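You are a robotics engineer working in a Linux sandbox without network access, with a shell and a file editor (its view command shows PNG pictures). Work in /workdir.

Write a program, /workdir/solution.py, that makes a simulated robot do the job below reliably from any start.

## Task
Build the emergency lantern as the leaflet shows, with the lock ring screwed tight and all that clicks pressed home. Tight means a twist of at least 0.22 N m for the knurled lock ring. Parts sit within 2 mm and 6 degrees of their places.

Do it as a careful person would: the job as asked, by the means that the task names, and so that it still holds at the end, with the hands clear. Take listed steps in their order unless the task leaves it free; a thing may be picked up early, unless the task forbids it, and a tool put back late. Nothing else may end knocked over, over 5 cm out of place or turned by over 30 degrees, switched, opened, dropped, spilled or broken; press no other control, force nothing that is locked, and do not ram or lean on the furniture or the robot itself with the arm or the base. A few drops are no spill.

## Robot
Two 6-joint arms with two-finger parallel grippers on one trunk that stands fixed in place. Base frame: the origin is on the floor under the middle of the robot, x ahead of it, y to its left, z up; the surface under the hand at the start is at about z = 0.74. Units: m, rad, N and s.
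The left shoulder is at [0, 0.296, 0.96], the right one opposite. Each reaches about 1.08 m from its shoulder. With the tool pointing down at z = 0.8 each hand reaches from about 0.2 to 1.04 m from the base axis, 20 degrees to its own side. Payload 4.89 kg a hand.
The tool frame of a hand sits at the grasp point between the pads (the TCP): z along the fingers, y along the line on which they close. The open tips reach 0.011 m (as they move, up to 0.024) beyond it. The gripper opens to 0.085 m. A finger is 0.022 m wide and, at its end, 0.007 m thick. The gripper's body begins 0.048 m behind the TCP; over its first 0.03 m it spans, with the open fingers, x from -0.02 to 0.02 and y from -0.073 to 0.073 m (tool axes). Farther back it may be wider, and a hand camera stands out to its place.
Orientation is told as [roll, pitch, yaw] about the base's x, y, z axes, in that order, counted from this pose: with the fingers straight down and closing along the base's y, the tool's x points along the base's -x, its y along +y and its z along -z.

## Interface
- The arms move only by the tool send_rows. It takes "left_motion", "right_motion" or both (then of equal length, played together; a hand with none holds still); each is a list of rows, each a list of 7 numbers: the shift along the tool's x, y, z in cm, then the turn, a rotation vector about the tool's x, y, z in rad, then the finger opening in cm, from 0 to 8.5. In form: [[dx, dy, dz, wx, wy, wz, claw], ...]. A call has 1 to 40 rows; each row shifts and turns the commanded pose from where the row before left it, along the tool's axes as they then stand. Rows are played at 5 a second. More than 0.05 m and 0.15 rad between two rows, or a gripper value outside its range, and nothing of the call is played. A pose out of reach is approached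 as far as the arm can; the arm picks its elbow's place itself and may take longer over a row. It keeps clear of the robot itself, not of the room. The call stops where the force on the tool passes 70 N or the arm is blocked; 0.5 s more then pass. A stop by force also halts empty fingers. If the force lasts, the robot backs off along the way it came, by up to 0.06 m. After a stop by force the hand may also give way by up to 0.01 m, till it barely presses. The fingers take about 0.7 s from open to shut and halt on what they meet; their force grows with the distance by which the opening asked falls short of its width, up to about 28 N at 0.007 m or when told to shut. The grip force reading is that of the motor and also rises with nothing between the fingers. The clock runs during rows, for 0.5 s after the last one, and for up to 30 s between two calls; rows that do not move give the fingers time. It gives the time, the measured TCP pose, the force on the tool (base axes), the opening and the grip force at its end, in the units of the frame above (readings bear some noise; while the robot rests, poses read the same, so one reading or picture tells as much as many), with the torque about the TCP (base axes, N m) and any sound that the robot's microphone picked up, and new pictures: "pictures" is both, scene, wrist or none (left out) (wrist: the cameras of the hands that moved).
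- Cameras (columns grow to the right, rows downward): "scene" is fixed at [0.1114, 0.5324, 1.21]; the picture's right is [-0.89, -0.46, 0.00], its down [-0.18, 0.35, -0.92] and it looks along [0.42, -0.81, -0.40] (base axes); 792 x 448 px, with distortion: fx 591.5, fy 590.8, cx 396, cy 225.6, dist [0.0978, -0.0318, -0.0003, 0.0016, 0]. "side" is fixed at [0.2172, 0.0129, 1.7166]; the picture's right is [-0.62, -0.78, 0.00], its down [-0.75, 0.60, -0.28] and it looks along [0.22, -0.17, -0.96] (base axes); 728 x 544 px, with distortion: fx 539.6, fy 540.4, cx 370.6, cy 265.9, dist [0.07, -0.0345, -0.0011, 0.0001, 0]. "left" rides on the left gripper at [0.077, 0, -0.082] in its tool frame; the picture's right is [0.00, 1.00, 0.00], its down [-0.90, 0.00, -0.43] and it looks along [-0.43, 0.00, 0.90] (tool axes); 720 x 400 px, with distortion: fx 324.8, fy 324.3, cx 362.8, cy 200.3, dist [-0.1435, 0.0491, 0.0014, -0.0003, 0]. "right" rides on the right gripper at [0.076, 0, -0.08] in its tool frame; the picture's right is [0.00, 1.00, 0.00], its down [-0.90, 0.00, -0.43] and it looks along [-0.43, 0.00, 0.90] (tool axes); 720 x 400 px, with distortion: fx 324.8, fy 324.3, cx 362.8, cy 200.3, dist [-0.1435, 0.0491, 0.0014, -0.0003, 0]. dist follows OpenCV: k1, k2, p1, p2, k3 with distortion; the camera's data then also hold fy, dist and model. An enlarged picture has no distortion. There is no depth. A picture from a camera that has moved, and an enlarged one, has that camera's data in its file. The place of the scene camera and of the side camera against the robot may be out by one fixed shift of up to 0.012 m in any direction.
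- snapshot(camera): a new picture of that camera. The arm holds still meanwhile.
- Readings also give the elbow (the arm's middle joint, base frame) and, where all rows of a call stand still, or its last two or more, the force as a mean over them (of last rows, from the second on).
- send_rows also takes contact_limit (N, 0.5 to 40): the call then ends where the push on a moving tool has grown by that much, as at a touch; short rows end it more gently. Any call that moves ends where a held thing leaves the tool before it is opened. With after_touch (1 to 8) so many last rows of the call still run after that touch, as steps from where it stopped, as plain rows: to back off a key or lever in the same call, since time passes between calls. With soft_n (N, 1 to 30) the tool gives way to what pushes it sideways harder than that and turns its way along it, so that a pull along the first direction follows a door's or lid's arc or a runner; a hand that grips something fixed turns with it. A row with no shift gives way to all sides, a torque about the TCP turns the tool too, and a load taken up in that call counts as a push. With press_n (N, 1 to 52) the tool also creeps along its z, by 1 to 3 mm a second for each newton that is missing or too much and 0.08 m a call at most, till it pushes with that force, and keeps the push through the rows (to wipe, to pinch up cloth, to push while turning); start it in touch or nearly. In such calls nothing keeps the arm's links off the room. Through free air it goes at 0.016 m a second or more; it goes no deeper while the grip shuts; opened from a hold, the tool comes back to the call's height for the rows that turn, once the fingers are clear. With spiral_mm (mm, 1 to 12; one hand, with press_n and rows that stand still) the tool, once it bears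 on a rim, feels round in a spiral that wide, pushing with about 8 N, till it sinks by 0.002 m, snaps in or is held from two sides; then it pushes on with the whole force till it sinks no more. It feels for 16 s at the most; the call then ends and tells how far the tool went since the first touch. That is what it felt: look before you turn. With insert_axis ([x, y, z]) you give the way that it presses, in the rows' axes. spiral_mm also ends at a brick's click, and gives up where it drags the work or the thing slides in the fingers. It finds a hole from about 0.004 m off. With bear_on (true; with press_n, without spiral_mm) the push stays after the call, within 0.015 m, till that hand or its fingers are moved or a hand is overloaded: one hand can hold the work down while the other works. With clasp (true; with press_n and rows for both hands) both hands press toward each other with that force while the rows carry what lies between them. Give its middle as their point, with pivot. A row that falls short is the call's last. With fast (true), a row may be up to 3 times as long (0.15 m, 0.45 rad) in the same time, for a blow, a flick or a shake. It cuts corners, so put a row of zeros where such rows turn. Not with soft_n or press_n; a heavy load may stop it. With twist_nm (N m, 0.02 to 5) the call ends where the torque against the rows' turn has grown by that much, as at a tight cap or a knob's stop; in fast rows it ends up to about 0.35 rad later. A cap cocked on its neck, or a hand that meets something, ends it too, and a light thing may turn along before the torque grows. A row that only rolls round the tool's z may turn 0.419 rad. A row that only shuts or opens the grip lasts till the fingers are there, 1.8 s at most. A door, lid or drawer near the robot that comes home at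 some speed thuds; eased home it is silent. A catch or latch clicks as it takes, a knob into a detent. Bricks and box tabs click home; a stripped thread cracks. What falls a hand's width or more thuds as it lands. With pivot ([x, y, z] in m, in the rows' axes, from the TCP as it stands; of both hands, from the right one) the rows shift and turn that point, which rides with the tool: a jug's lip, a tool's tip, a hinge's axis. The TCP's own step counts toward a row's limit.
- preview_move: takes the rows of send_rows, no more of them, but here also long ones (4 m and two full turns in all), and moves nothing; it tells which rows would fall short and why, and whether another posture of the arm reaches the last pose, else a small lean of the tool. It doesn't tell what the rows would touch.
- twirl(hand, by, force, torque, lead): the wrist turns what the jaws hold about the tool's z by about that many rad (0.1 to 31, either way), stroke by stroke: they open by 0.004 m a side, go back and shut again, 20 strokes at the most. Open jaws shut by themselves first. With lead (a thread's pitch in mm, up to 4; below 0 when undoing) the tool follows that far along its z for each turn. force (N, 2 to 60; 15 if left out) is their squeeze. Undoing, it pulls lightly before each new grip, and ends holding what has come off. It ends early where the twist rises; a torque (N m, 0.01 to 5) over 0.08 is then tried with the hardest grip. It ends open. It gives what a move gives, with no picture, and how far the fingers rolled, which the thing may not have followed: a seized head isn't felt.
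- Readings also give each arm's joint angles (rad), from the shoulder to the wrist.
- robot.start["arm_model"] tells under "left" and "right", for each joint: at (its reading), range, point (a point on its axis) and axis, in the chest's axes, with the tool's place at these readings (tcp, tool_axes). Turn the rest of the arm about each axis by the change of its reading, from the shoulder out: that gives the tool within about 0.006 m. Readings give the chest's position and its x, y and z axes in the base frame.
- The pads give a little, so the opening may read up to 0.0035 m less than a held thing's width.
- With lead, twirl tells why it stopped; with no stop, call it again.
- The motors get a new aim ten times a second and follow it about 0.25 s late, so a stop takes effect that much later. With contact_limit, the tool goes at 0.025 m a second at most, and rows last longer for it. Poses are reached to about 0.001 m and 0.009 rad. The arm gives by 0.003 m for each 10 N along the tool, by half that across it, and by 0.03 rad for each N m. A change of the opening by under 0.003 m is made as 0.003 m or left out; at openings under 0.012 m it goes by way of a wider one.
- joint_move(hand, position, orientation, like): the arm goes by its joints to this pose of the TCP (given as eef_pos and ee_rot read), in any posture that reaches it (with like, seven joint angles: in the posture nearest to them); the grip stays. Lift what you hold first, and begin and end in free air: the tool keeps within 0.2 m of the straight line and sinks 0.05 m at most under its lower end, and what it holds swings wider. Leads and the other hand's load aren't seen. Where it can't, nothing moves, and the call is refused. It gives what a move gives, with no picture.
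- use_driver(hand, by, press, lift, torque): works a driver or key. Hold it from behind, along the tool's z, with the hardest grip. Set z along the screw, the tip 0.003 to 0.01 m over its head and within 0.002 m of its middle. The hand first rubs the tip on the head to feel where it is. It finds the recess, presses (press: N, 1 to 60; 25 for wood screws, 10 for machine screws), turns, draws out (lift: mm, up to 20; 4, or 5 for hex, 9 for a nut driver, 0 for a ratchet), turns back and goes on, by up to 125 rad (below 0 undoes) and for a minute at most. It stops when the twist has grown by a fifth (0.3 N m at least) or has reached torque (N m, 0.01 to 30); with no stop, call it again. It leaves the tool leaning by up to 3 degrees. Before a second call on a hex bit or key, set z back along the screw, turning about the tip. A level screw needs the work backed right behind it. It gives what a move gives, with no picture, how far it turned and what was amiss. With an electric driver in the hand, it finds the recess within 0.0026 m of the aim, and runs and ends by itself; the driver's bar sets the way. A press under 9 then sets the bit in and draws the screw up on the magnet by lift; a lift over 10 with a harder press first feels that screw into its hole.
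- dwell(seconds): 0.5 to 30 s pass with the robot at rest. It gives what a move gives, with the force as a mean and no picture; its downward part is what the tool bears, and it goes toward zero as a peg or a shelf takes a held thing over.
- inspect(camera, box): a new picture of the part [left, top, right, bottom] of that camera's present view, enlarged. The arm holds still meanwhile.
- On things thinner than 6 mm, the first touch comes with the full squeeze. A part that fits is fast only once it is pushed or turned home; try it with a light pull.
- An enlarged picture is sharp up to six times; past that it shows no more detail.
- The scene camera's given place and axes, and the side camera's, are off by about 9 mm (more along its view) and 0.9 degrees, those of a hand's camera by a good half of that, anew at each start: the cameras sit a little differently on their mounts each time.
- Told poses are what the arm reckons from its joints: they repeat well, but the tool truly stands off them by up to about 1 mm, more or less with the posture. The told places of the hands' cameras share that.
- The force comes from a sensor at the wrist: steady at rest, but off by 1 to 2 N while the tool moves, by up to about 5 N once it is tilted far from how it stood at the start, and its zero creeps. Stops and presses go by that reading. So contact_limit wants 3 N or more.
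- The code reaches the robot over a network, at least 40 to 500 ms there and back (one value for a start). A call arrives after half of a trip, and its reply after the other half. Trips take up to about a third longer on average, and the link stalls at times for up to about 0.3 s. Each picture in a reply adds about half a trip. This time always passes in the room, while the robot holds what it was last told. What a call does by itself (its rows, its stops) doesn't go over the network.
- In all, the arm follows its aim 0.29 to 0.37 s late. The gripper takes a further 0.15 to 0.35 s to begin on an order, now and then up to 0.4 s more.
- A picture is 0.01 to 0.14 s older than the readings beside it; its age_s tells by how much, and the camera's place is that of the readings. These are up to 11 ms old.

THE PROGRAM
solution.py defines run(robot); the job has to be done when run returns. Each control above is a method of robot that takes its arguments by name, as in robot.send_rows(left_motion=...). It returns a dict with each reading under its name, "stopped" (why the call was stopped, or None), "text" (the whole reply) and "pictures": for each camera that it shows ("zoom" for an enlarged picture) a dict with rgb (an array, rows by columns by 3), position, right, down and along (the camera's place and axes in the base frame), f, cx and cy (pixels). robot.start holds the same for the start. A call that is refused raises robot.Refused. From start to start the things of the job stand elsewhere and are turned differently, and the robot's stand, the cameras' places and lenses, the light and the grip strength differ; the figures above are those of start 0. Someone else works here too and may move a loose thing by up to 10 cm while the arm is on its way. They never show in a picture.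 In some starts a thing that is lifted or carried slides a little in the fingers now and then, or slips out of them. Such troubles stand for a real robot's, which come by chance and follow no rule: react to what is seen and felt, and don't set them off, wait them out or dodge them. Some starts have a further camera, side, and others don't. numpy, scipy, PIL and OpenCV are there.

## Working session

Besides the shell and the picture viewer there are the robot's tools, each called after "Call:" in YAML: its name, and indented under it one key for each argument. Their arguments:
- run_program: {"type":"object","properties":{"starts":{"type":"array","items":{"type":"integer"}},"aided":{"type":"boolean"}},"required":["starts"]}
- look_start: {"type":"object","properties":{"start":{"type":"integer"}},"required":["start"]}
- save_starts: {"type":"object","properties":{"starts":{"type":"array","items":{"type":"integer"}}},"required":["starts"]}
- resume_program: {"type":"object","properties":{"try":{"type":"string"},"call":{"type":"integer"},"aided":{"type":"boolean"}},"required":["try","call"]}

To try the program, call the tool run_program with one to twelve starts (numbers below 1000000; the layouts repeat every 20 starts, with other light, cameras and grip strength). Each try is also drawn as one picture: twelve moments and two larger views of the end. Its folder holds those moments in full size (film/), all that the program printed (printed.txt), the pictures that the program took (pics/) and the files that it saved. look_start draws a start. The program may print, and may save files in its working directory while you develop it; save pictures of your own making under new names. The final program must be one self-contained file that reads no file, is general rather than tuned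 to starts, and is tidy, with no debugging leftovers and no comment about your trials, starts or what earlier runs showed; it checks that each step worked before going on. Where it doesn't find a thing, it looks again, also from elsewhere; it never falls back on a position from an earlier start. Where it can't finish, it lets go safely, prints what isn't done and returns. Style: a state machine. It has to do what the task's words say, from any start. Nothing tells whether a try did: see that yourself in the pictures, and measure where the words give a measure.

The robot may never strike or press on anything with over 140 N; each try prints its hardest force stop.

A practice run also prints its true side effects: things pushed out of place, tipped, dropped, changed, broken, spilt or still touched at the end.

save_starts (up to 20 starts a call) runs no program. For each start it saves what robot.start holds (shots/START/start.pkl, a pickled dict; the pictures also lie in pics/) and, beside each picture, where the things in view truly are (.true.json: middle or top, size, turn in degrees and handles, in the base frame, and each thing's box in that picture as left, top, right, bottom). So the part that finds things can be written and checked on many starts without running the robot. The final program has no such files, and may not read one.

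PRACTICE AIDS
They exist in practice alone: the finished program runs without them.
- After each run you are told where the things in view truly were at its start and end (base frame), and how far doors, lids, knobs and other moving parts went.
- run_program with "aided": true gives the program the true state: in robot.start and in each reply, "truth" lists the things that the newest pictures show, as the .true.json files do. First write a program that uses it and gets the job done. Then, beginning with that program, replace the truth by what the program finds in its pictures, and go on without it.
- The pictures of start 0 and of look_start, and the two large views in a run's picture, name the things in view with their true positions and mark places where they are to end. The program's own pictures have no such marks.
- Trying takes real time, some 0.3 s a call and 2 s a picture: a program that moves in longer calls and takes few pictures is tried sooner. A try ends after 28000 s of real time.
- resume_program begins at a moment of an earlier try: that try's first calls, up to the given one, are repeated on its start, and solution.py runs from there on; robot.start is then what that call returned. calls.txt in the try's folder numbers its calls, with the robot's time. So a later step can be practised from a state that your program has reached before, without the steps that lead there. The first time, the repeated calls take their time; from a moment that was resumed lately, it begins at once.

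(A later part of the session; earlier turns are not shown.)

```bash
cd /workdir; wc -l src/*.py; cat src/a_geometry.py src/b_table.py
```

```text
   223 src/a_geometry.py
   135 src/b_shapes.py
   174 src/b_table.py
   552 src/c_vision.py
   173 src/d_arm.py
   265 src/e_bench.py
   416 src/f_workshop.py
   157 src/g_machine.py
  2095 total
"""Builds the emergency lantern of the leaflet.

The hand cameras are calibrated on the finger pads, the parts are found by fitting their
shapes to the pictures, and each part is taken with a grip that also suits its seat.
Lengths are metres, except in the shape and grip tables, which are millimetres.
"""
import re
from collections import Counter
from dataclasses import dataclass
from functools import cached_property, lru_cache
from itertools import product

import cv2
import numpy as np
from scipy.spatial import ConvexHull
from scipy.spatial.transform import Rotation

MM = 1e-3
UP = np.array([0., 0., 1.])
TOOL_DOWN = np.diag([-1., 1., -1.])
TABLE = 0.74
BOARD_TOP = TABLE + 6 * MM
WIDE_OPEN = 85 * MM


class Trouble(Exception):
    """A step did not work; the state machine decides how to go on."""


class Missing(Trouble):
    """A part is not where it was thought to be."""

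    def __init__(self, part):
        super().__init__(f'the {part.name} is not where it was')
        self.part = part


def first(entry):
    return entry[0]


# ---------------------------------------------------------------- poses

def turn(vector):
    return cv2.Rodrigues(np.asarray(vector, float))[0]


def turn_vector(R):
    return Rotation.from_matrix(R).as_rotvec()


def pose(position=(0, 0, 0), R=np.eye(3)):
    T = np.eye(4)
    T[:3, :3], T[:3, 3] = R, position
    return T


def twist(T):
    return np.r_[T[:3, 3], turn_vector(T[:3, :3])]


def spin(angle):
    return pose(R=turn([0, 0, angle]))


def hand_down(position, yaw=0.):
    return pose(position, turn(yaw * UP) @ TOOL_DOWN)


def shifted(T, shift):
    T = T.copy()
    T[..., :3, 3] += shift
    return T


def raised(T, height):
    return shifted(T, height * UP)


def inverse(T):
    return np.linalg.inv(T)


def apply(T, points):
    return np.asarray(points) @ T[:3, :3].T + T[:3, 3]


def norm(v):
    return np.sqrt(np.einsum('...i,...i', v, v))


def unit(v):
    return v / np.maximum(norm(v), 1e-12)[..., None]


def swing(a, b):
    """The shortest turn that takes the unit vector a to b, as a rotation vector."""
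    axis = np.cross(a, b)
    if norm(axis) < 1e-9:
        return np.zeros(3) if np.dot(a, b) > 0 else np.pi * unit(np.cross(a, np.roll(a, 1) + [0, 1e-3, 0]))
    return unit(axis) * np.arctan2(norm(axis), np.dot(a, b))


def lean_and_yaw(R):
    """Splits R into a lean of its z axis and a yaw: R = turn(lean) @ turn(yaw * UP)."""
    lean = swing(UP, R[:, 2])
    level = turn(-lean) @ R
    return lean, np.arctan2(level[1, 0], level[0, 0])


def wrapped(angle):
    return (angle + np.pi) % (2 * np.pi) - np.pi


def apart(A, B):
    """The distance and the angle between two poses."""
    return norm(A[:3, 3] - B[:3, 3]), norm(turn_vector(A[:3, :3].T @ B[:3, :3]))


# ---------------------------------------------------------------- meshes

def rect(width, depth, radius=0, x=0, y=0):
    corners = []
    for k, (sx, sy) in enumerate(((1, 1), (-1, 1), (-1, -1), (1, -1))):
        for a in (np.linspace(0, np.pi / 2, 6) + k * np.pi / 2 if radius else [0]):
            corners.append((x + sx * (width / 2 - radius) + radius * np.cos(a),
                            y + sy * (depth / 2 - radius) + radius * np.sin(a)))
    return np.array(corners)


def circle(radius, x=0, y=0, n=32):
    a = np.arange(n) * 2 * np.pi / n
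    return np.stack([x + radius * np.cos(a), y + radius * np.sin(a)], 1)


def loft(*levels, capped=True):
    """A solid through a list of (outline, height)."""
    rings = [np.column_stack([outline, np.broadcast_to(z, len(outline))]) for outline, z in levels]
    if capped:
        first, last = (np.broadcast_to(r.mean(0), r.shape) for r in (rings[0], rings[-1]))
        rings = [first] + rings + [last]
    return np.array(rings)


def box(width, depth, bottom, top, x=0, y=0, radius=0):
    outline = rect(width, depth, radius, x, y)
    return loft((outline, bottom), (outline, top))


def lathe(*profile, x=0, y=0, n=32, capped=True):
    return loft(*[(circle(r, x, y, n), z) for r, z in profile], capped=capped)


def socket(outer, inner, bottom, top, floor, x=0, y=0, lead=1.2):
    wall, hole = rect(*outer, 0, x, y), rect(*inner, 0, x, y)
    mouth = rect(inner[0] + 2 * lead, inner[1] + 2 * lead, 0, x, y)
    return loft((wall, bottom), (wall, top), (mouth, top), (hole, top - lead), (hole, floor))


def facing(solid):
    """Lays a solid down so that its height points to the front (-y) and its y points up."""
    return np.stack([solid[..., 0], -solid[..., 2], solid[..., 1]], -1)


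class Mesh:
    """Solids (in millimetres), each with the tone that it shows in a picture."""

    def __init__(self, solids):
        points, quads, edges, sides, owner = [], [], [], [], []
        for k, (solid, _) in enumerate(solids):
            levels, around, _ = solid.shape
            v = np.arange(levels * around).reshape(levels, around) + sum(map(len, points))
            w = np.roll(v, -1, 1)
            f = np.arange((levels - 1) * around).reshape(-1, around) + len(owner)
            quads.append(np.stack([v[:-1], w[:-1], w[1:], v[1:]], -1).reshape(-1, 4))
            edges += [np.stack([v[:-1], w[:-1]], -1), np.stack([v[:-1], v[1:]], -1)]
            sides += [np.stack([f, np.roll(f, 1, 0)], -1), np.stack([np.roll(f, 1, 1), f], -1)]
            points.append(solid.reshape(-1, 3) * MM)
            owner += [k] * f.size
        self.tones = [tone for _, tone in solids]
        self.owner = np.array(owner)
        self.points, self.quads = np.vstack(points), np.vstack(quads)
        corners = self.points[self.quads]
        cross = np.cross(corners[:, 2] - corners[:, 0], corners[:, 3] - corners[:, 1])
        self.areas, self.normals, self.centres = norm(cross) / 2, unit(cross), corners.mean(1)
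        edges, sides = (np.vstack([a.reshape(-1, 2) for a in group]) for group in (edges, sides))
        bend = (self.normals[sides[:, 0]] * self.normals[sides[:, 1]]).sum(1)
        real = (norm(self.points[edges[:, 0]] - self.points[edges[:, 1]]) > 2e-5) & (bend < 0.9999)
        self.edges, self.sides, self.sharp = edges[real], sides[real], bend[real] < 0.85
        halves = np.vstack([self.quads[:, [0, 1, 2]], self.quads[:, [0, 2, 3]]])
        a, b, c = self.points[halves.T]
        real = norm(np.cross(b - a, c - a)) > 1e-8
        self.triangles, self.triangle_face = halves[real], np.tile(np.arange(len(self.quads)), 2)[real]
        self.middle = (self.points.min(0) + self.points.max(0)) / 2
        self.radius = norm(self.points - self.middle).max()

    def fronts(self, eye):
        return ((eye - self.centres) * self.normals).sum(1) > 0

    @lru_cache(None)
    def cloud(self, spacing=3 * MM):
        """Points all over the surface, edges and corners included."""
        found = []
        for a, b, c, d in self.points[self.quads]:
            s, t = (np.linspace(0, 1, int(np.ceil(max(norm(p), norm(q)) / spacing)) + 1)
                    for p, q in ((b - a, c - d), (d - a, c - b)))
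            s, t = s[:, None, None], t[:, None]
            found.append(((a + (b - a) * s) * (1 - t) + (d + (c - d) * s) * t).reshape(-1, 3))
        found = np.vstack(found)
        return found[np.unique(np.round(found / spacing * 2.5), axis=0, return_index=True)[1]]

    @cached_property
    def spots(self):
        """Points inside the faces that have a known tone, and the face of each."""
        weight = self.areas / np.sqrt(np.bincount(self.owner, self.areas))[self.owner]
        weight = np.cumsum(weight * np.array([tone is not None for tone in self.tones])[self.owner])
        k = np.arange(360 if weight[-1] else 0)
        face = np.searchsorted(weight, (k + 0.5) / 360 * weight[-1])
        s, t = (0.12 + 0.76 * (k[:, None] * step % 1) for step in (0.7549, 0.5698))
        a, b, c, d = self.points[self.quads[face].T]
        return (a + (b - a) * s) * (1 - t) + (d + (c - d) * s) * t, face


# ---------------------------------------------------------------- parts

SIDES = {'bottom': (0, 0, -1), 'top': (0, 0, 1), 'front': (0, -1, 0), 'back': (0, 1, 0), 'left': (-1, 0, 0), 'right': (1, 0, 0)}
FLANKS = 'front', 'back', 'left', 'right'
QUARTER_TURNS = Rotation.create_group('O').as_matrix().round()
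ROUND = 0
X, Y, Z = range(3)


def lying(side, yaw):
    return turn(yaw * UP) @ turn(swing(np.array(SIDES[side], float), -UP))


@dataclass(eq=False)
class Part:
    name: str
    shape: list
    host: str = None  # the part that its seat is measured from
    seat: tuple = (0, 0, 0)
    entry: float = 0  # how far above its seat it can first touch the lantern
    zones: tuple = ()  # (axis, middle, size) of the blocks that the pads may close on
    ways: int = 1  # how many ways round it fits its seat
    rests: tuple = ('bottom',)  # the sides that it is likely to lie on
    stands: tuple = ('bottom',)  # the sides that it may be set down on
    press: tuple = None  # for a part that clicks: the height of the face to press on, and the opening that suits it
    loose: float = 0  # how far above its seat it may rest before it is pressed or screwed home

    def __post_init__(self):
        self.mesh, self.tone = Mesh(self.shape), self.shape[0][1]
        self.seat, self.entry, self.loose = pose(np.array(self.seat) * MM), self.entry * MM, self.loose * MM
        self.telling = 0 if self.tone in ('white', 'grey', None) else 0.6  # how far its tone tells it from the table
        self.body = Mesh([entry for entry in self.shape if entry[1]] or self.shape)
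        self.size = np.ptp(self.body.points, axis=0)
        self.middle = self.size[2] / 2 * UP
        hull = ConvexHull(self.body.points)
        self.hull, self.planes = self.body.points[hull.vertices] - self.middle, hull.equations
        count = self.ways or 24
        self.symmetries = np.array([spin(2 * np.pi * k / count) for k in range(count)])
        turns = []
        for R in QUARTER_TURNS:
            if abs(abs(R) @ self.size - self.size).max() < 4.5 * MM and not any(self.same_way(R, other) for other in turns):
                turns.append(R)
        bulk = Mesh(self.shape[:1]).middle * UP
        self.lookalikes = [pose(bulk, R) @ pose(-bulk) for R in turns]

    def same_way(self, A, B, limit=0.2):
        """Whether two rotations leave the part the same way round."""
        x, _, z = (A[:3, :3] * B[:3, :3]).sum(0)
        return min(z, {ROUND: 1, 1: x, 2: abs(x)}[self.ways]) > np.cos(limit)

    def alike(self, A, B):
        return any(self.same_way(A, T) and norm(apply(A - T, self.middle)) < 3 * MM for T in B @ self.lookalikes)

    def overlaps(self, T, things):
        """Whether one of the things, other than a stand, reaches well into the part."""
        for mesh, other in (thing for thing in things if thing[0] not in STANDS):
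            cores = [mesh.middle] * (4 if mesh.radius < 0.045 else 0)
            points = apply(inverse(T) @ other, np.vstack([mesh.cloud(), *cores]))
            points = points[norm(points - self.middle) < self.mesh.radius]
            if ((points @ self.planes[:, :3].T + self.planes[:, 3]).max(1) < -3.5 * MM).sum() > 3:
                return True
        return False

    def height_lying(self, R):
        """How high its middle is over what it lies on."""
        return -((self.mesh.points - self.middle) @ R[2]).min()

    def placed(self, spot, R):
        return pose(spot + self.height_lying(R) * UP, R) @ pose(-self.middle)

    def rest_of(self, T):
        return max(SIDES, key=lambda side: -T[2, :3] @ SIDES[side])

    def level(self, T):
        """T's rotation with the lean taken out."""
        return turn(swing(T[:3, :3] @ SIDES[self.rest_of(T)], -UP)) @ T[:3, :3]

    @lru_cache(None)
    def level_turns(self, rests):
        """Rotations that cover the ways in which the part may lie on these sides, save those that look alike."""
        same = [T[:3, :3] for T in self.lookalikes if abs(T[:3, :3]) @ self.size @ self.size > 0.995 * self.size @ self.size]
        count = int(np.clip(self.mesh.radius / (1.5 * MM), 12, 36))
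        turns = []
        for R in (lying(side, yaw) for side in rests for yaw in np.arange(2 * count) * np.pi / count):
            if not any(self.same_way(R @ alike, other, 0.02) for alike in same for other in turns):
                turns.append(R)
        return turns

    @cached_property
    def grips(self):
        """All ways to hold the part: the tool's poses in its frame, the widths held, and how poor each hold is."""
        found = []
        for axis, middle, size in self.zones:
            middle, size = np.array(middle) * MM, np.array(size) * MM
            width, face = size[axis], np.where(np.arange(3) == axis, 0, size)
            face = (np.mgrid[:16, :16].reshape(2, -1).T / 16 - 15 / 32) @ np.delete(np.diag(face), axis, 0)
            for degrees in range(0, 360, 15):
                y = np.eye(3)[axis]
                z = turn(np.radians(degrees) * y) @ -np.eye(3)[X if axis == Z else Z]
                R = np.column_stack([np.cross(y, z), y, z])
                (u, _, v), cloud = (face @ R).T, (self.mesh.cloud(1.5 * MM) - middle) @ R
                beside = abs(cloud[:, 1]) - width / 2
                shares = [0, -0.5, 0.5] if degrees % 90 == 0 or self.ways == ROUND else np.linspace(-0.9, 0.9, 9)
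                for aside in np.array(shares) * (u.max() + 4 * MM):
                    off = abs(cloud[:, 0] - aside)
                    lanes = ((off < 12 * MM) & (beside > 0.3 * MM) & (beside < 20 * MM), -0.8 * MM), \
                        ((off < 21 * MM) & (beside > 0.3 * MM), 36 * MM), (off < 45 * MM, 52 * MM), ((off < 21 * MM) & (beside > -5 * MM), 44 * MM)
                    deepest = min(v.max() + 3 * MM, *(cloud[lane, 2].min(initial=1) + room for lane, room in lanes))
                    for depth in np.arange(deepest, v.min() + 3 * MM, -max(1.3 * MM, np.ptp(v) / 16)):
                        touched = face[(abs(u - aside) < 10.5 * MM) & (v < depth - 0.3 * MM) & (v > depth - 36 * MM)]
                        if len(touched) / 256 * size.prod() / width > 20 * MM ** 2:
                            spread = np.sqrt(touched.var(0).sum())
                            lever = norm((middle + touched.mean(0) - self.middle)[:2])
                            cost = (3 * MM / spread) ** 2 + lever / 0.06 + abs(aside) / 0.05
                            G = pose(middle + R @ [aside, 0, depth - tip_of(width)], R)
                            found += [(G @ spin(half), width, cost) for half in (0, np.pi)[:1 + (self.ways == 1)]]
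        return [np.array(column) for column in zip(*found)]

    def pinches(self, T):
        """Like grips, but across any corners of the part as it lies at T: enough to shift it, though not to fit it."""
        found = []
        for yaw, lean in product(np.radians(range(0, 360, 10)), np.radians(np.arange(-60, 61, 7.5))):
            R = T[:3, :3].T @ turn(yaw * UP) @ turn([0, lean, 0]) @ TOOL_DOWN
            across, (u, y, v) = (self.mesh.points - self.middle) @ R[:, 1], ((self.body.cloud() - self.middle) @ R).T
            width = 2 * MM * np.ceil(np.ptp(across) / (2 * MM) - 0.2)
            for aside in (0, -4 * MM, 4 * MM):
                touch = max(v[(abs(u - aside) < 9.5 * MM) & (side > side.max() - 2.5 * MM)].min(initial=1) for side in (y, -y))
                for depth in np.arange(2.5, 14, 1.2) * MM if width < 0.078 and touch < 1 else ():
                    tcp = R @ [aside, (across.min() + across.max()) / 2, touch + depth - tip_of(width)]
                    found.append((pose(self.middle + tcp, R), width, (6 * MM / depth) ** 2 + abs(aside) / 0.01))
        return [np.array(column) for column in zip(*found)]


def round_part(radius, bottom, top):
    return dict(zones=((Y, (0, 0, (bottom + top) / 2), (6, 2 * radius, top - bottom)),), ways=ROUND, stands=('bottom', 'front'))


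def block_zones(middle, size):
    return (X, middle, size), (Y, middle, size)


PANEL = dict(entry=30, zones=block_zones((0, 0, 16), (31, 7.2, 32)), rests=('bottom', 'front', 'back'), stands=('bottom', 'front', 'back'))
BOARD = Part('board', [(box(270, 230, 0, 6), 'wood')], ways=2)
CASE = Part('case', [(box(138, 58, 0, 65.7, radius=9.7), 'green')], ways=2)
PARTS = {part.name: part for part in (
    Part('chassis', chassis_shape(), zones=((Y, (-26.1, 11, 18), (57.4, 25.4, 9.8)), *block_zones((36.1, 7, 21.5), (34.9, 30.8, 16.8)))),
    Part('battery', battery_shape(), 'chassis', (-26.1, 11, 13.1), 10, block_zones((0, 0, 17.9), (51.8, 19.7, 35.8)), stands=tuple(SIDES)),
    Part('card', card_shape(), 'chassis', (-26.1, -8, 13), 18,
         (*block_zones((0, 0, 21), (50, 1.6, 42)), (X, (11.5, -3.05, 28.5), (11.3, 4.5, 10.8))), stands=()),
    Part('relay', relay_shape(), 'chassis', (36.1, 7, 25), 17, block_zones((0, 0, 13), (27.8, 23.7, 26)), 2, FLANKS + ('bottom',), FLANKS, (26, 0), 6),
    Part('shell', shell_shape(), 'chassis', (0, 0, 7.5), 48, ((Y, (0, 0, 28.9), (32, 58, 57.8)),), stands=('bottom', 'top', 'back'), press=(57.8, 48), loose=1.5),
    Part('rocker', rocker_shape(), 'shell', (-30.15, -27.55, 26), **PANEL),
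    Part('jack', jack_shape(), 'shell', (30.15, -27.55, 26), **PANEL),
    Part('deck', deck_shape(), 'shell', (0, 0, 57.8), 5,
         ((Y, (0, 0, 4), (110, 58, 7.9)), *block_zones((-43.35, 0, 17.6), (13.8, 34.2, 19.2))), press=(16.6, 36), loose=1.5),
    Part('diode', diode_shape(), 'deck', (0, 0, 8), 9, **round_part(17.1, 0, 18)),
    Part('reflector', reflector_shape(), 'deck', (0, 0, 26), 8, **round_part(18.05, 0, 18)),
    Part('dome', dome_shape(), 'deck', (0, 0, 15), 30, **round_part(21.4, 2.5, 46)),
    Part('ring', ring_shape(), 'deck', (0, 0, 8.2), 61, **round_part(29, 0, 12), loose=4.5),
    Part('fuse', fuse_shape(), 'deck', (-43.35, 0, 22.2), 18, (*block_zones((0, 0, 10.7), (8.6, 29.1, 21.4)), (Z, (0, 0, 4.25), (4, 21, 34.3))), 2,
         ('left', 'right', 'bottom'), ('left', 'right'), (21.4, 0), 6),
    Part('knob', knob_shape(), 'deck', (42.25, 0, 10.5), 9, **round_part(8.95, 0, 14), press=(15, 0), loose=2),
    Part('handle', handle_shape(), 'deck', (0, 0, 8.1), 10, ((Y, (0, 0, 90.7), (67.3, 13.7, 11.6)), (X, (61.2, 0, 55), (7.6, 11.4, 60))), 2,
         stands=('front',), press=(97.3, 0), loose=2),
)}
EASIEST_FIRST = 'deck shell handle chassis battery card dome ring knob fuse diode relay rocker jack reflector'.split()
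LAMP_PARTS = 'deck handle dome ring knob fuse diode reflector'.split()

# The grey stands on the right and on the left board.
STANDS = (Mesh([(solid, None) for solid in (box(35, 15.5, 6, 20, -108, -70), box(18, 14, 6, 16, 120, -61.4), box(18, 14, 6, 16, 120, 61.4))]),
          Mesh([(solid, None) for solid in (box(30, 33, 6, 19.5, -95, -72.5), box(9, 7, 6, 20, -13, -19.5), box(9, 7, 6, 20, -13, -70.5),
                                            *(socket((14.5, 39), (9.5, 34), 6, 10, 6, -95, y, 0.1) for y in (65, -5.5)))]))
```

```bash
cd /workdir; cat src/b_shapes.py
```

```text
# ---------------------------------------------------------------- shapes
# A part's frame is that of its seat: x along the lantern toward the relay, y to the back, z up.

def chassis_shape():
    step = rect(131.8, 51.6, 6.6)
    solids = [box(138, 58, 0, 7.5, radius=9.7),
              loft((step, 7.5), (step, 11.4), (rect(128.7, 48.5, 5.1), 13)),
              socket((57.4, 25.4), (53, 21), 13, 22.9, 13.1, -26.1, 11),
              socket((34.9, 30.8), (28.8, 24.8), 13, 29.9, 25, 36.1, 7)]
    solids += [box(6.5, 8.2, 13, 31, x, -8) for x in (-51.4, -0.8)]
    return [(solid, 'dark') for solid in solids]


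def battery_shape():
    return [(box(51.8, 19.7, 0, 35.8), 'blue'), (facing(box(41.6, 20, 9.85, 9.9, 0, 21)), 'label')]


def card_shape():
    solids = [(box(50, 1.6, 0, 42), 'red'), (facing(box(11.8, 9.8, 0.8, 3, -12, 30)), 'dark'),
              (facing(box(11.3, 10.8, 0.8, 5.3, 11.5, 28.5, 1.5)), 'dark')]
    return solids + [(facing(lathe((3.1, 0.8), (3.1, 5), x=x, y=16.7, n=12)), None) for x in (-7, 1)]


def blade(width, length, x, y):
    full = rect(0.8, width, 0, x, y)
    return loft((rect(0.8, width - 3, 0, x, y), -length), (full, 1.5 - length), (full, 0)), None


def relay_shape():
    return [(box(27.8, 23.7, 0, 26), 'dark')] + [blade(6.3, 12, x, y) for x in (-7.5, 7.5) for y in (-6, 6)]


def shell_shape():
    def wall(width, depth, radius):
        outline = rect(width, depth, radius)
        slots = [(x + dx, -depth / 2) for x in (-30.15, 30.15) for dx in (-14.5, -13.21, -13.2, 13.2, 13.21, 14.5)]
        return np.vstack([outline[:18], slots, outline[18:]])
    top = np.r_[[57.8] * 18, [57.8, 56.5, 27.7, 27.7, 56.5, 57.8] * 2, [57.8] * 6]
    outer, inner = wall(138.2, 58, 9.8), wall(132.4, 52.2, 6.9)
    return [(loft((inner, 0), (outer, 0), (outer, top), (inner, top), (inner, 0), capped=False), 'green')]


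def panel_shape(*rounds):
    plates = [(rect(31, 0.1, 0, 0, 3.55 * side), rect(31, 1.85, 0, 0, 2.68 * side)) for side in (-1, 1)]
    solids = [(loft((edge, 0), (full, 1.8), (full, 32)), 'dark') for edge, full in plates] + [(box(25.2, 3.5, 2, 31.95), 'dark')]
    return solids + [(facing(lathe((r, a), (r, b), y=16, n=20)), tone) for r, a, b, tone in rounds]


def rocker_shape():
    return panel_shape((8, -8.95, -3.6, 'dark'), (10.4, 3.6, 5.3, 'dark'), (7.25, 5.3, 7.8, 'red'))


def jack_shape():
    return panel_shape((5.1, -8.8, -3.6, 'metal'), (7.7, 3.6, 5.6, 'metal'), (3.1, 5.6, 5.65, 'dark'))


def deck_shape():
    collar = lathe((25.2, 7.9), (25.2, 16.4), (24.5, 17), (23.9, 15), (18.8, 15), (17.5, 13.7), (17.5, 8))
    solids = [(box(138, 58, 0, 7.9, radius=9.5), 'green'), (collar, 'green'),
              (socket((13.8, 34.2), (9.5, 29.9), 7.9, 27.2, 22.2, -43.35), 'dark'),
              (lathe((3, 10.3), (3, 18.4), (2, 19.4), x=42.25, n=12), None),
              (lathe((5.2, 7.9), (5.2, 10.1), x=42.25, n=6), None)]
    return solids + [(socket((13.4, 17.6), (8.6, 12.6), 7.9, 17.9, 8.1, x), 'green') for x in (-61.4, 61.4)]


def diode_shape():
    solids = [(lathe((16.1, 0), (17.1, 1), (17.1, 18)), 'grey'), (lathe((9.1, 18), (9.1, 22.8), (7.9, 24), n=24), 'grey'),
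              (lathe((5.5, 24), (5.2, 24.6), (3, 25.3), n=16), 'yellow')]
    return solids + [(lathe((17.16, z), (17.16, z + 1.55)), 'dark') for z in (2.95, 6.45, 9.95, 13.45)]


def reflector_shape():
    profile = (10.7, 0), (18.05, 0), (18.05, 18), (16.9, 18), (9.75, 7.4), (9.5, 1.2), (10.7, 0)
    return [(lathe(*profile, capped=False), None)]


def dome_shape():
    a = np.linspace(0, np.pi / 2, 7)
    shoulder = zip(13 + 8.4 * np.cos(a), 46.4 + 7.5 * np.sin(a))
    return [(lathe((19.05, 48), (19.05, 0), (23.4, 0), (23.4, 2.5), (21.4, 2.5), *shoulder), 'white')]


def ring_shape():
    profile = (26.3, 0), (29, 0), (29, 12), (28, 13), (21.9, 13), (21.9, 11.5), (26.3, 11.5), (26.3, 0)
    return [(lathe(*profile, capped=False), 'dark')]


def fuse_shape():
    return [(box(8.6, 29.1, 0, 21.4), 'yellow')] + [blade(8.25, 12.9, 0, y) for y in (-8.15, 8.15)]


def knob_shape():
    return [(lathe((3.1, 9), (3.1, 0), (8.85, 0), (8.85, 14.1), (8, 15), n=24), 'orange')]


def handle_shape():
    def bar(length, depth, height, radius, chamfer):
        ends = (chamfer, -length / 2), (0, chamfer - length / 2), (0, length / 2 - chamfer), (chamfer, length / 2)
        return loft(*[(rect(height - 2 * cut, depth - 2 * cut, radius - cut, -90.7), x) for cut, x in ends])[..., ::-1] * [1, 1, -1]

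    legs = [box(7.6, 11.4, 0, 85.4, x, radius=0.8) for x in (-61.2, 61.2)]
    return [(solid, 'dark') for solid in legs + [bar(130.3, 11.4, 11.2, 2, 1.8), bar(67.3, 13.7, 12.5, 3, 0.3)]]


def tip_of(opening):
    """How far the finger tips stand out beyond the TCP."""
    return np.sqrt(0.0575 ** 2 - (opening / 2 - 0.0057) ** 2) - 0.0335


def pads_shape():
    """The finger pads of the wide open gripper, in the tool's frame."""
    tip, length = tip_of(0.0851) / MM, 37.6
    outline = np.vstack([rect(22, 2 * length, 4.3, 0, tip - length)[:12], [(-11, tip - length), (11, tip - length)]]) - [0.55, 0.1]
    layers = (43.05, 44.55), (44.55, 49.7), (-44.55, -43.05), (-49.7, -44.55)
    return [(facing(loft((outline, a), (outline, b))), None) for a, b in layers]


@lru_cache(None)
def gripper_mesh(opening_mm):
    """The gripper as blocks in the tool's frame."""
    def link(a, b, half_width, half_thickness):
        along = unit(np.subtract(b, a))
        across = np.array([-along[1], along[0]]) * half_thickness
        a, b = a - 0.7 * half_thickness * along, b + 0.7 * half_thickness * along
        outline = np.array([a - across, b - across, b + across, a + across])
        return loft((outline, -half_width), (outline, half_width))[..., [2, 0, 1]]
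    y, tip, share = opening_mm / 2, tip_of(opening_mm * MM) / MM, opening_mm / 85
    knuckle, heel, crank = (y + 8, tip - 42), (y + 27, tip - 49), (55 + 13 * share, -62 - 24 * share)
    finger = [box(22, 7.5, tip - 38, tip, 0, y + 3.75), box(22, 6, tip - 38, tip - 6, 0, y + 10.5),
              link(knuckle, heel, 14, 6.5), link((11, -77), knuckle, 19.5, 6), link(heel, crank, 13, 6.5)]
    body = [loft((rect(40, 84), -102), (rect(40, 84), -78), (rect(40, 42), -48)),
            lathe((39, -150), (39, -101), n=12), box(60, 34, -128, -82, 68), box(26, 36, -121, -82, -44)]
    return Mesh([(solid, None) for solid in finger + [solid * [-1, -1, 1] for solid in finger] + body])
```

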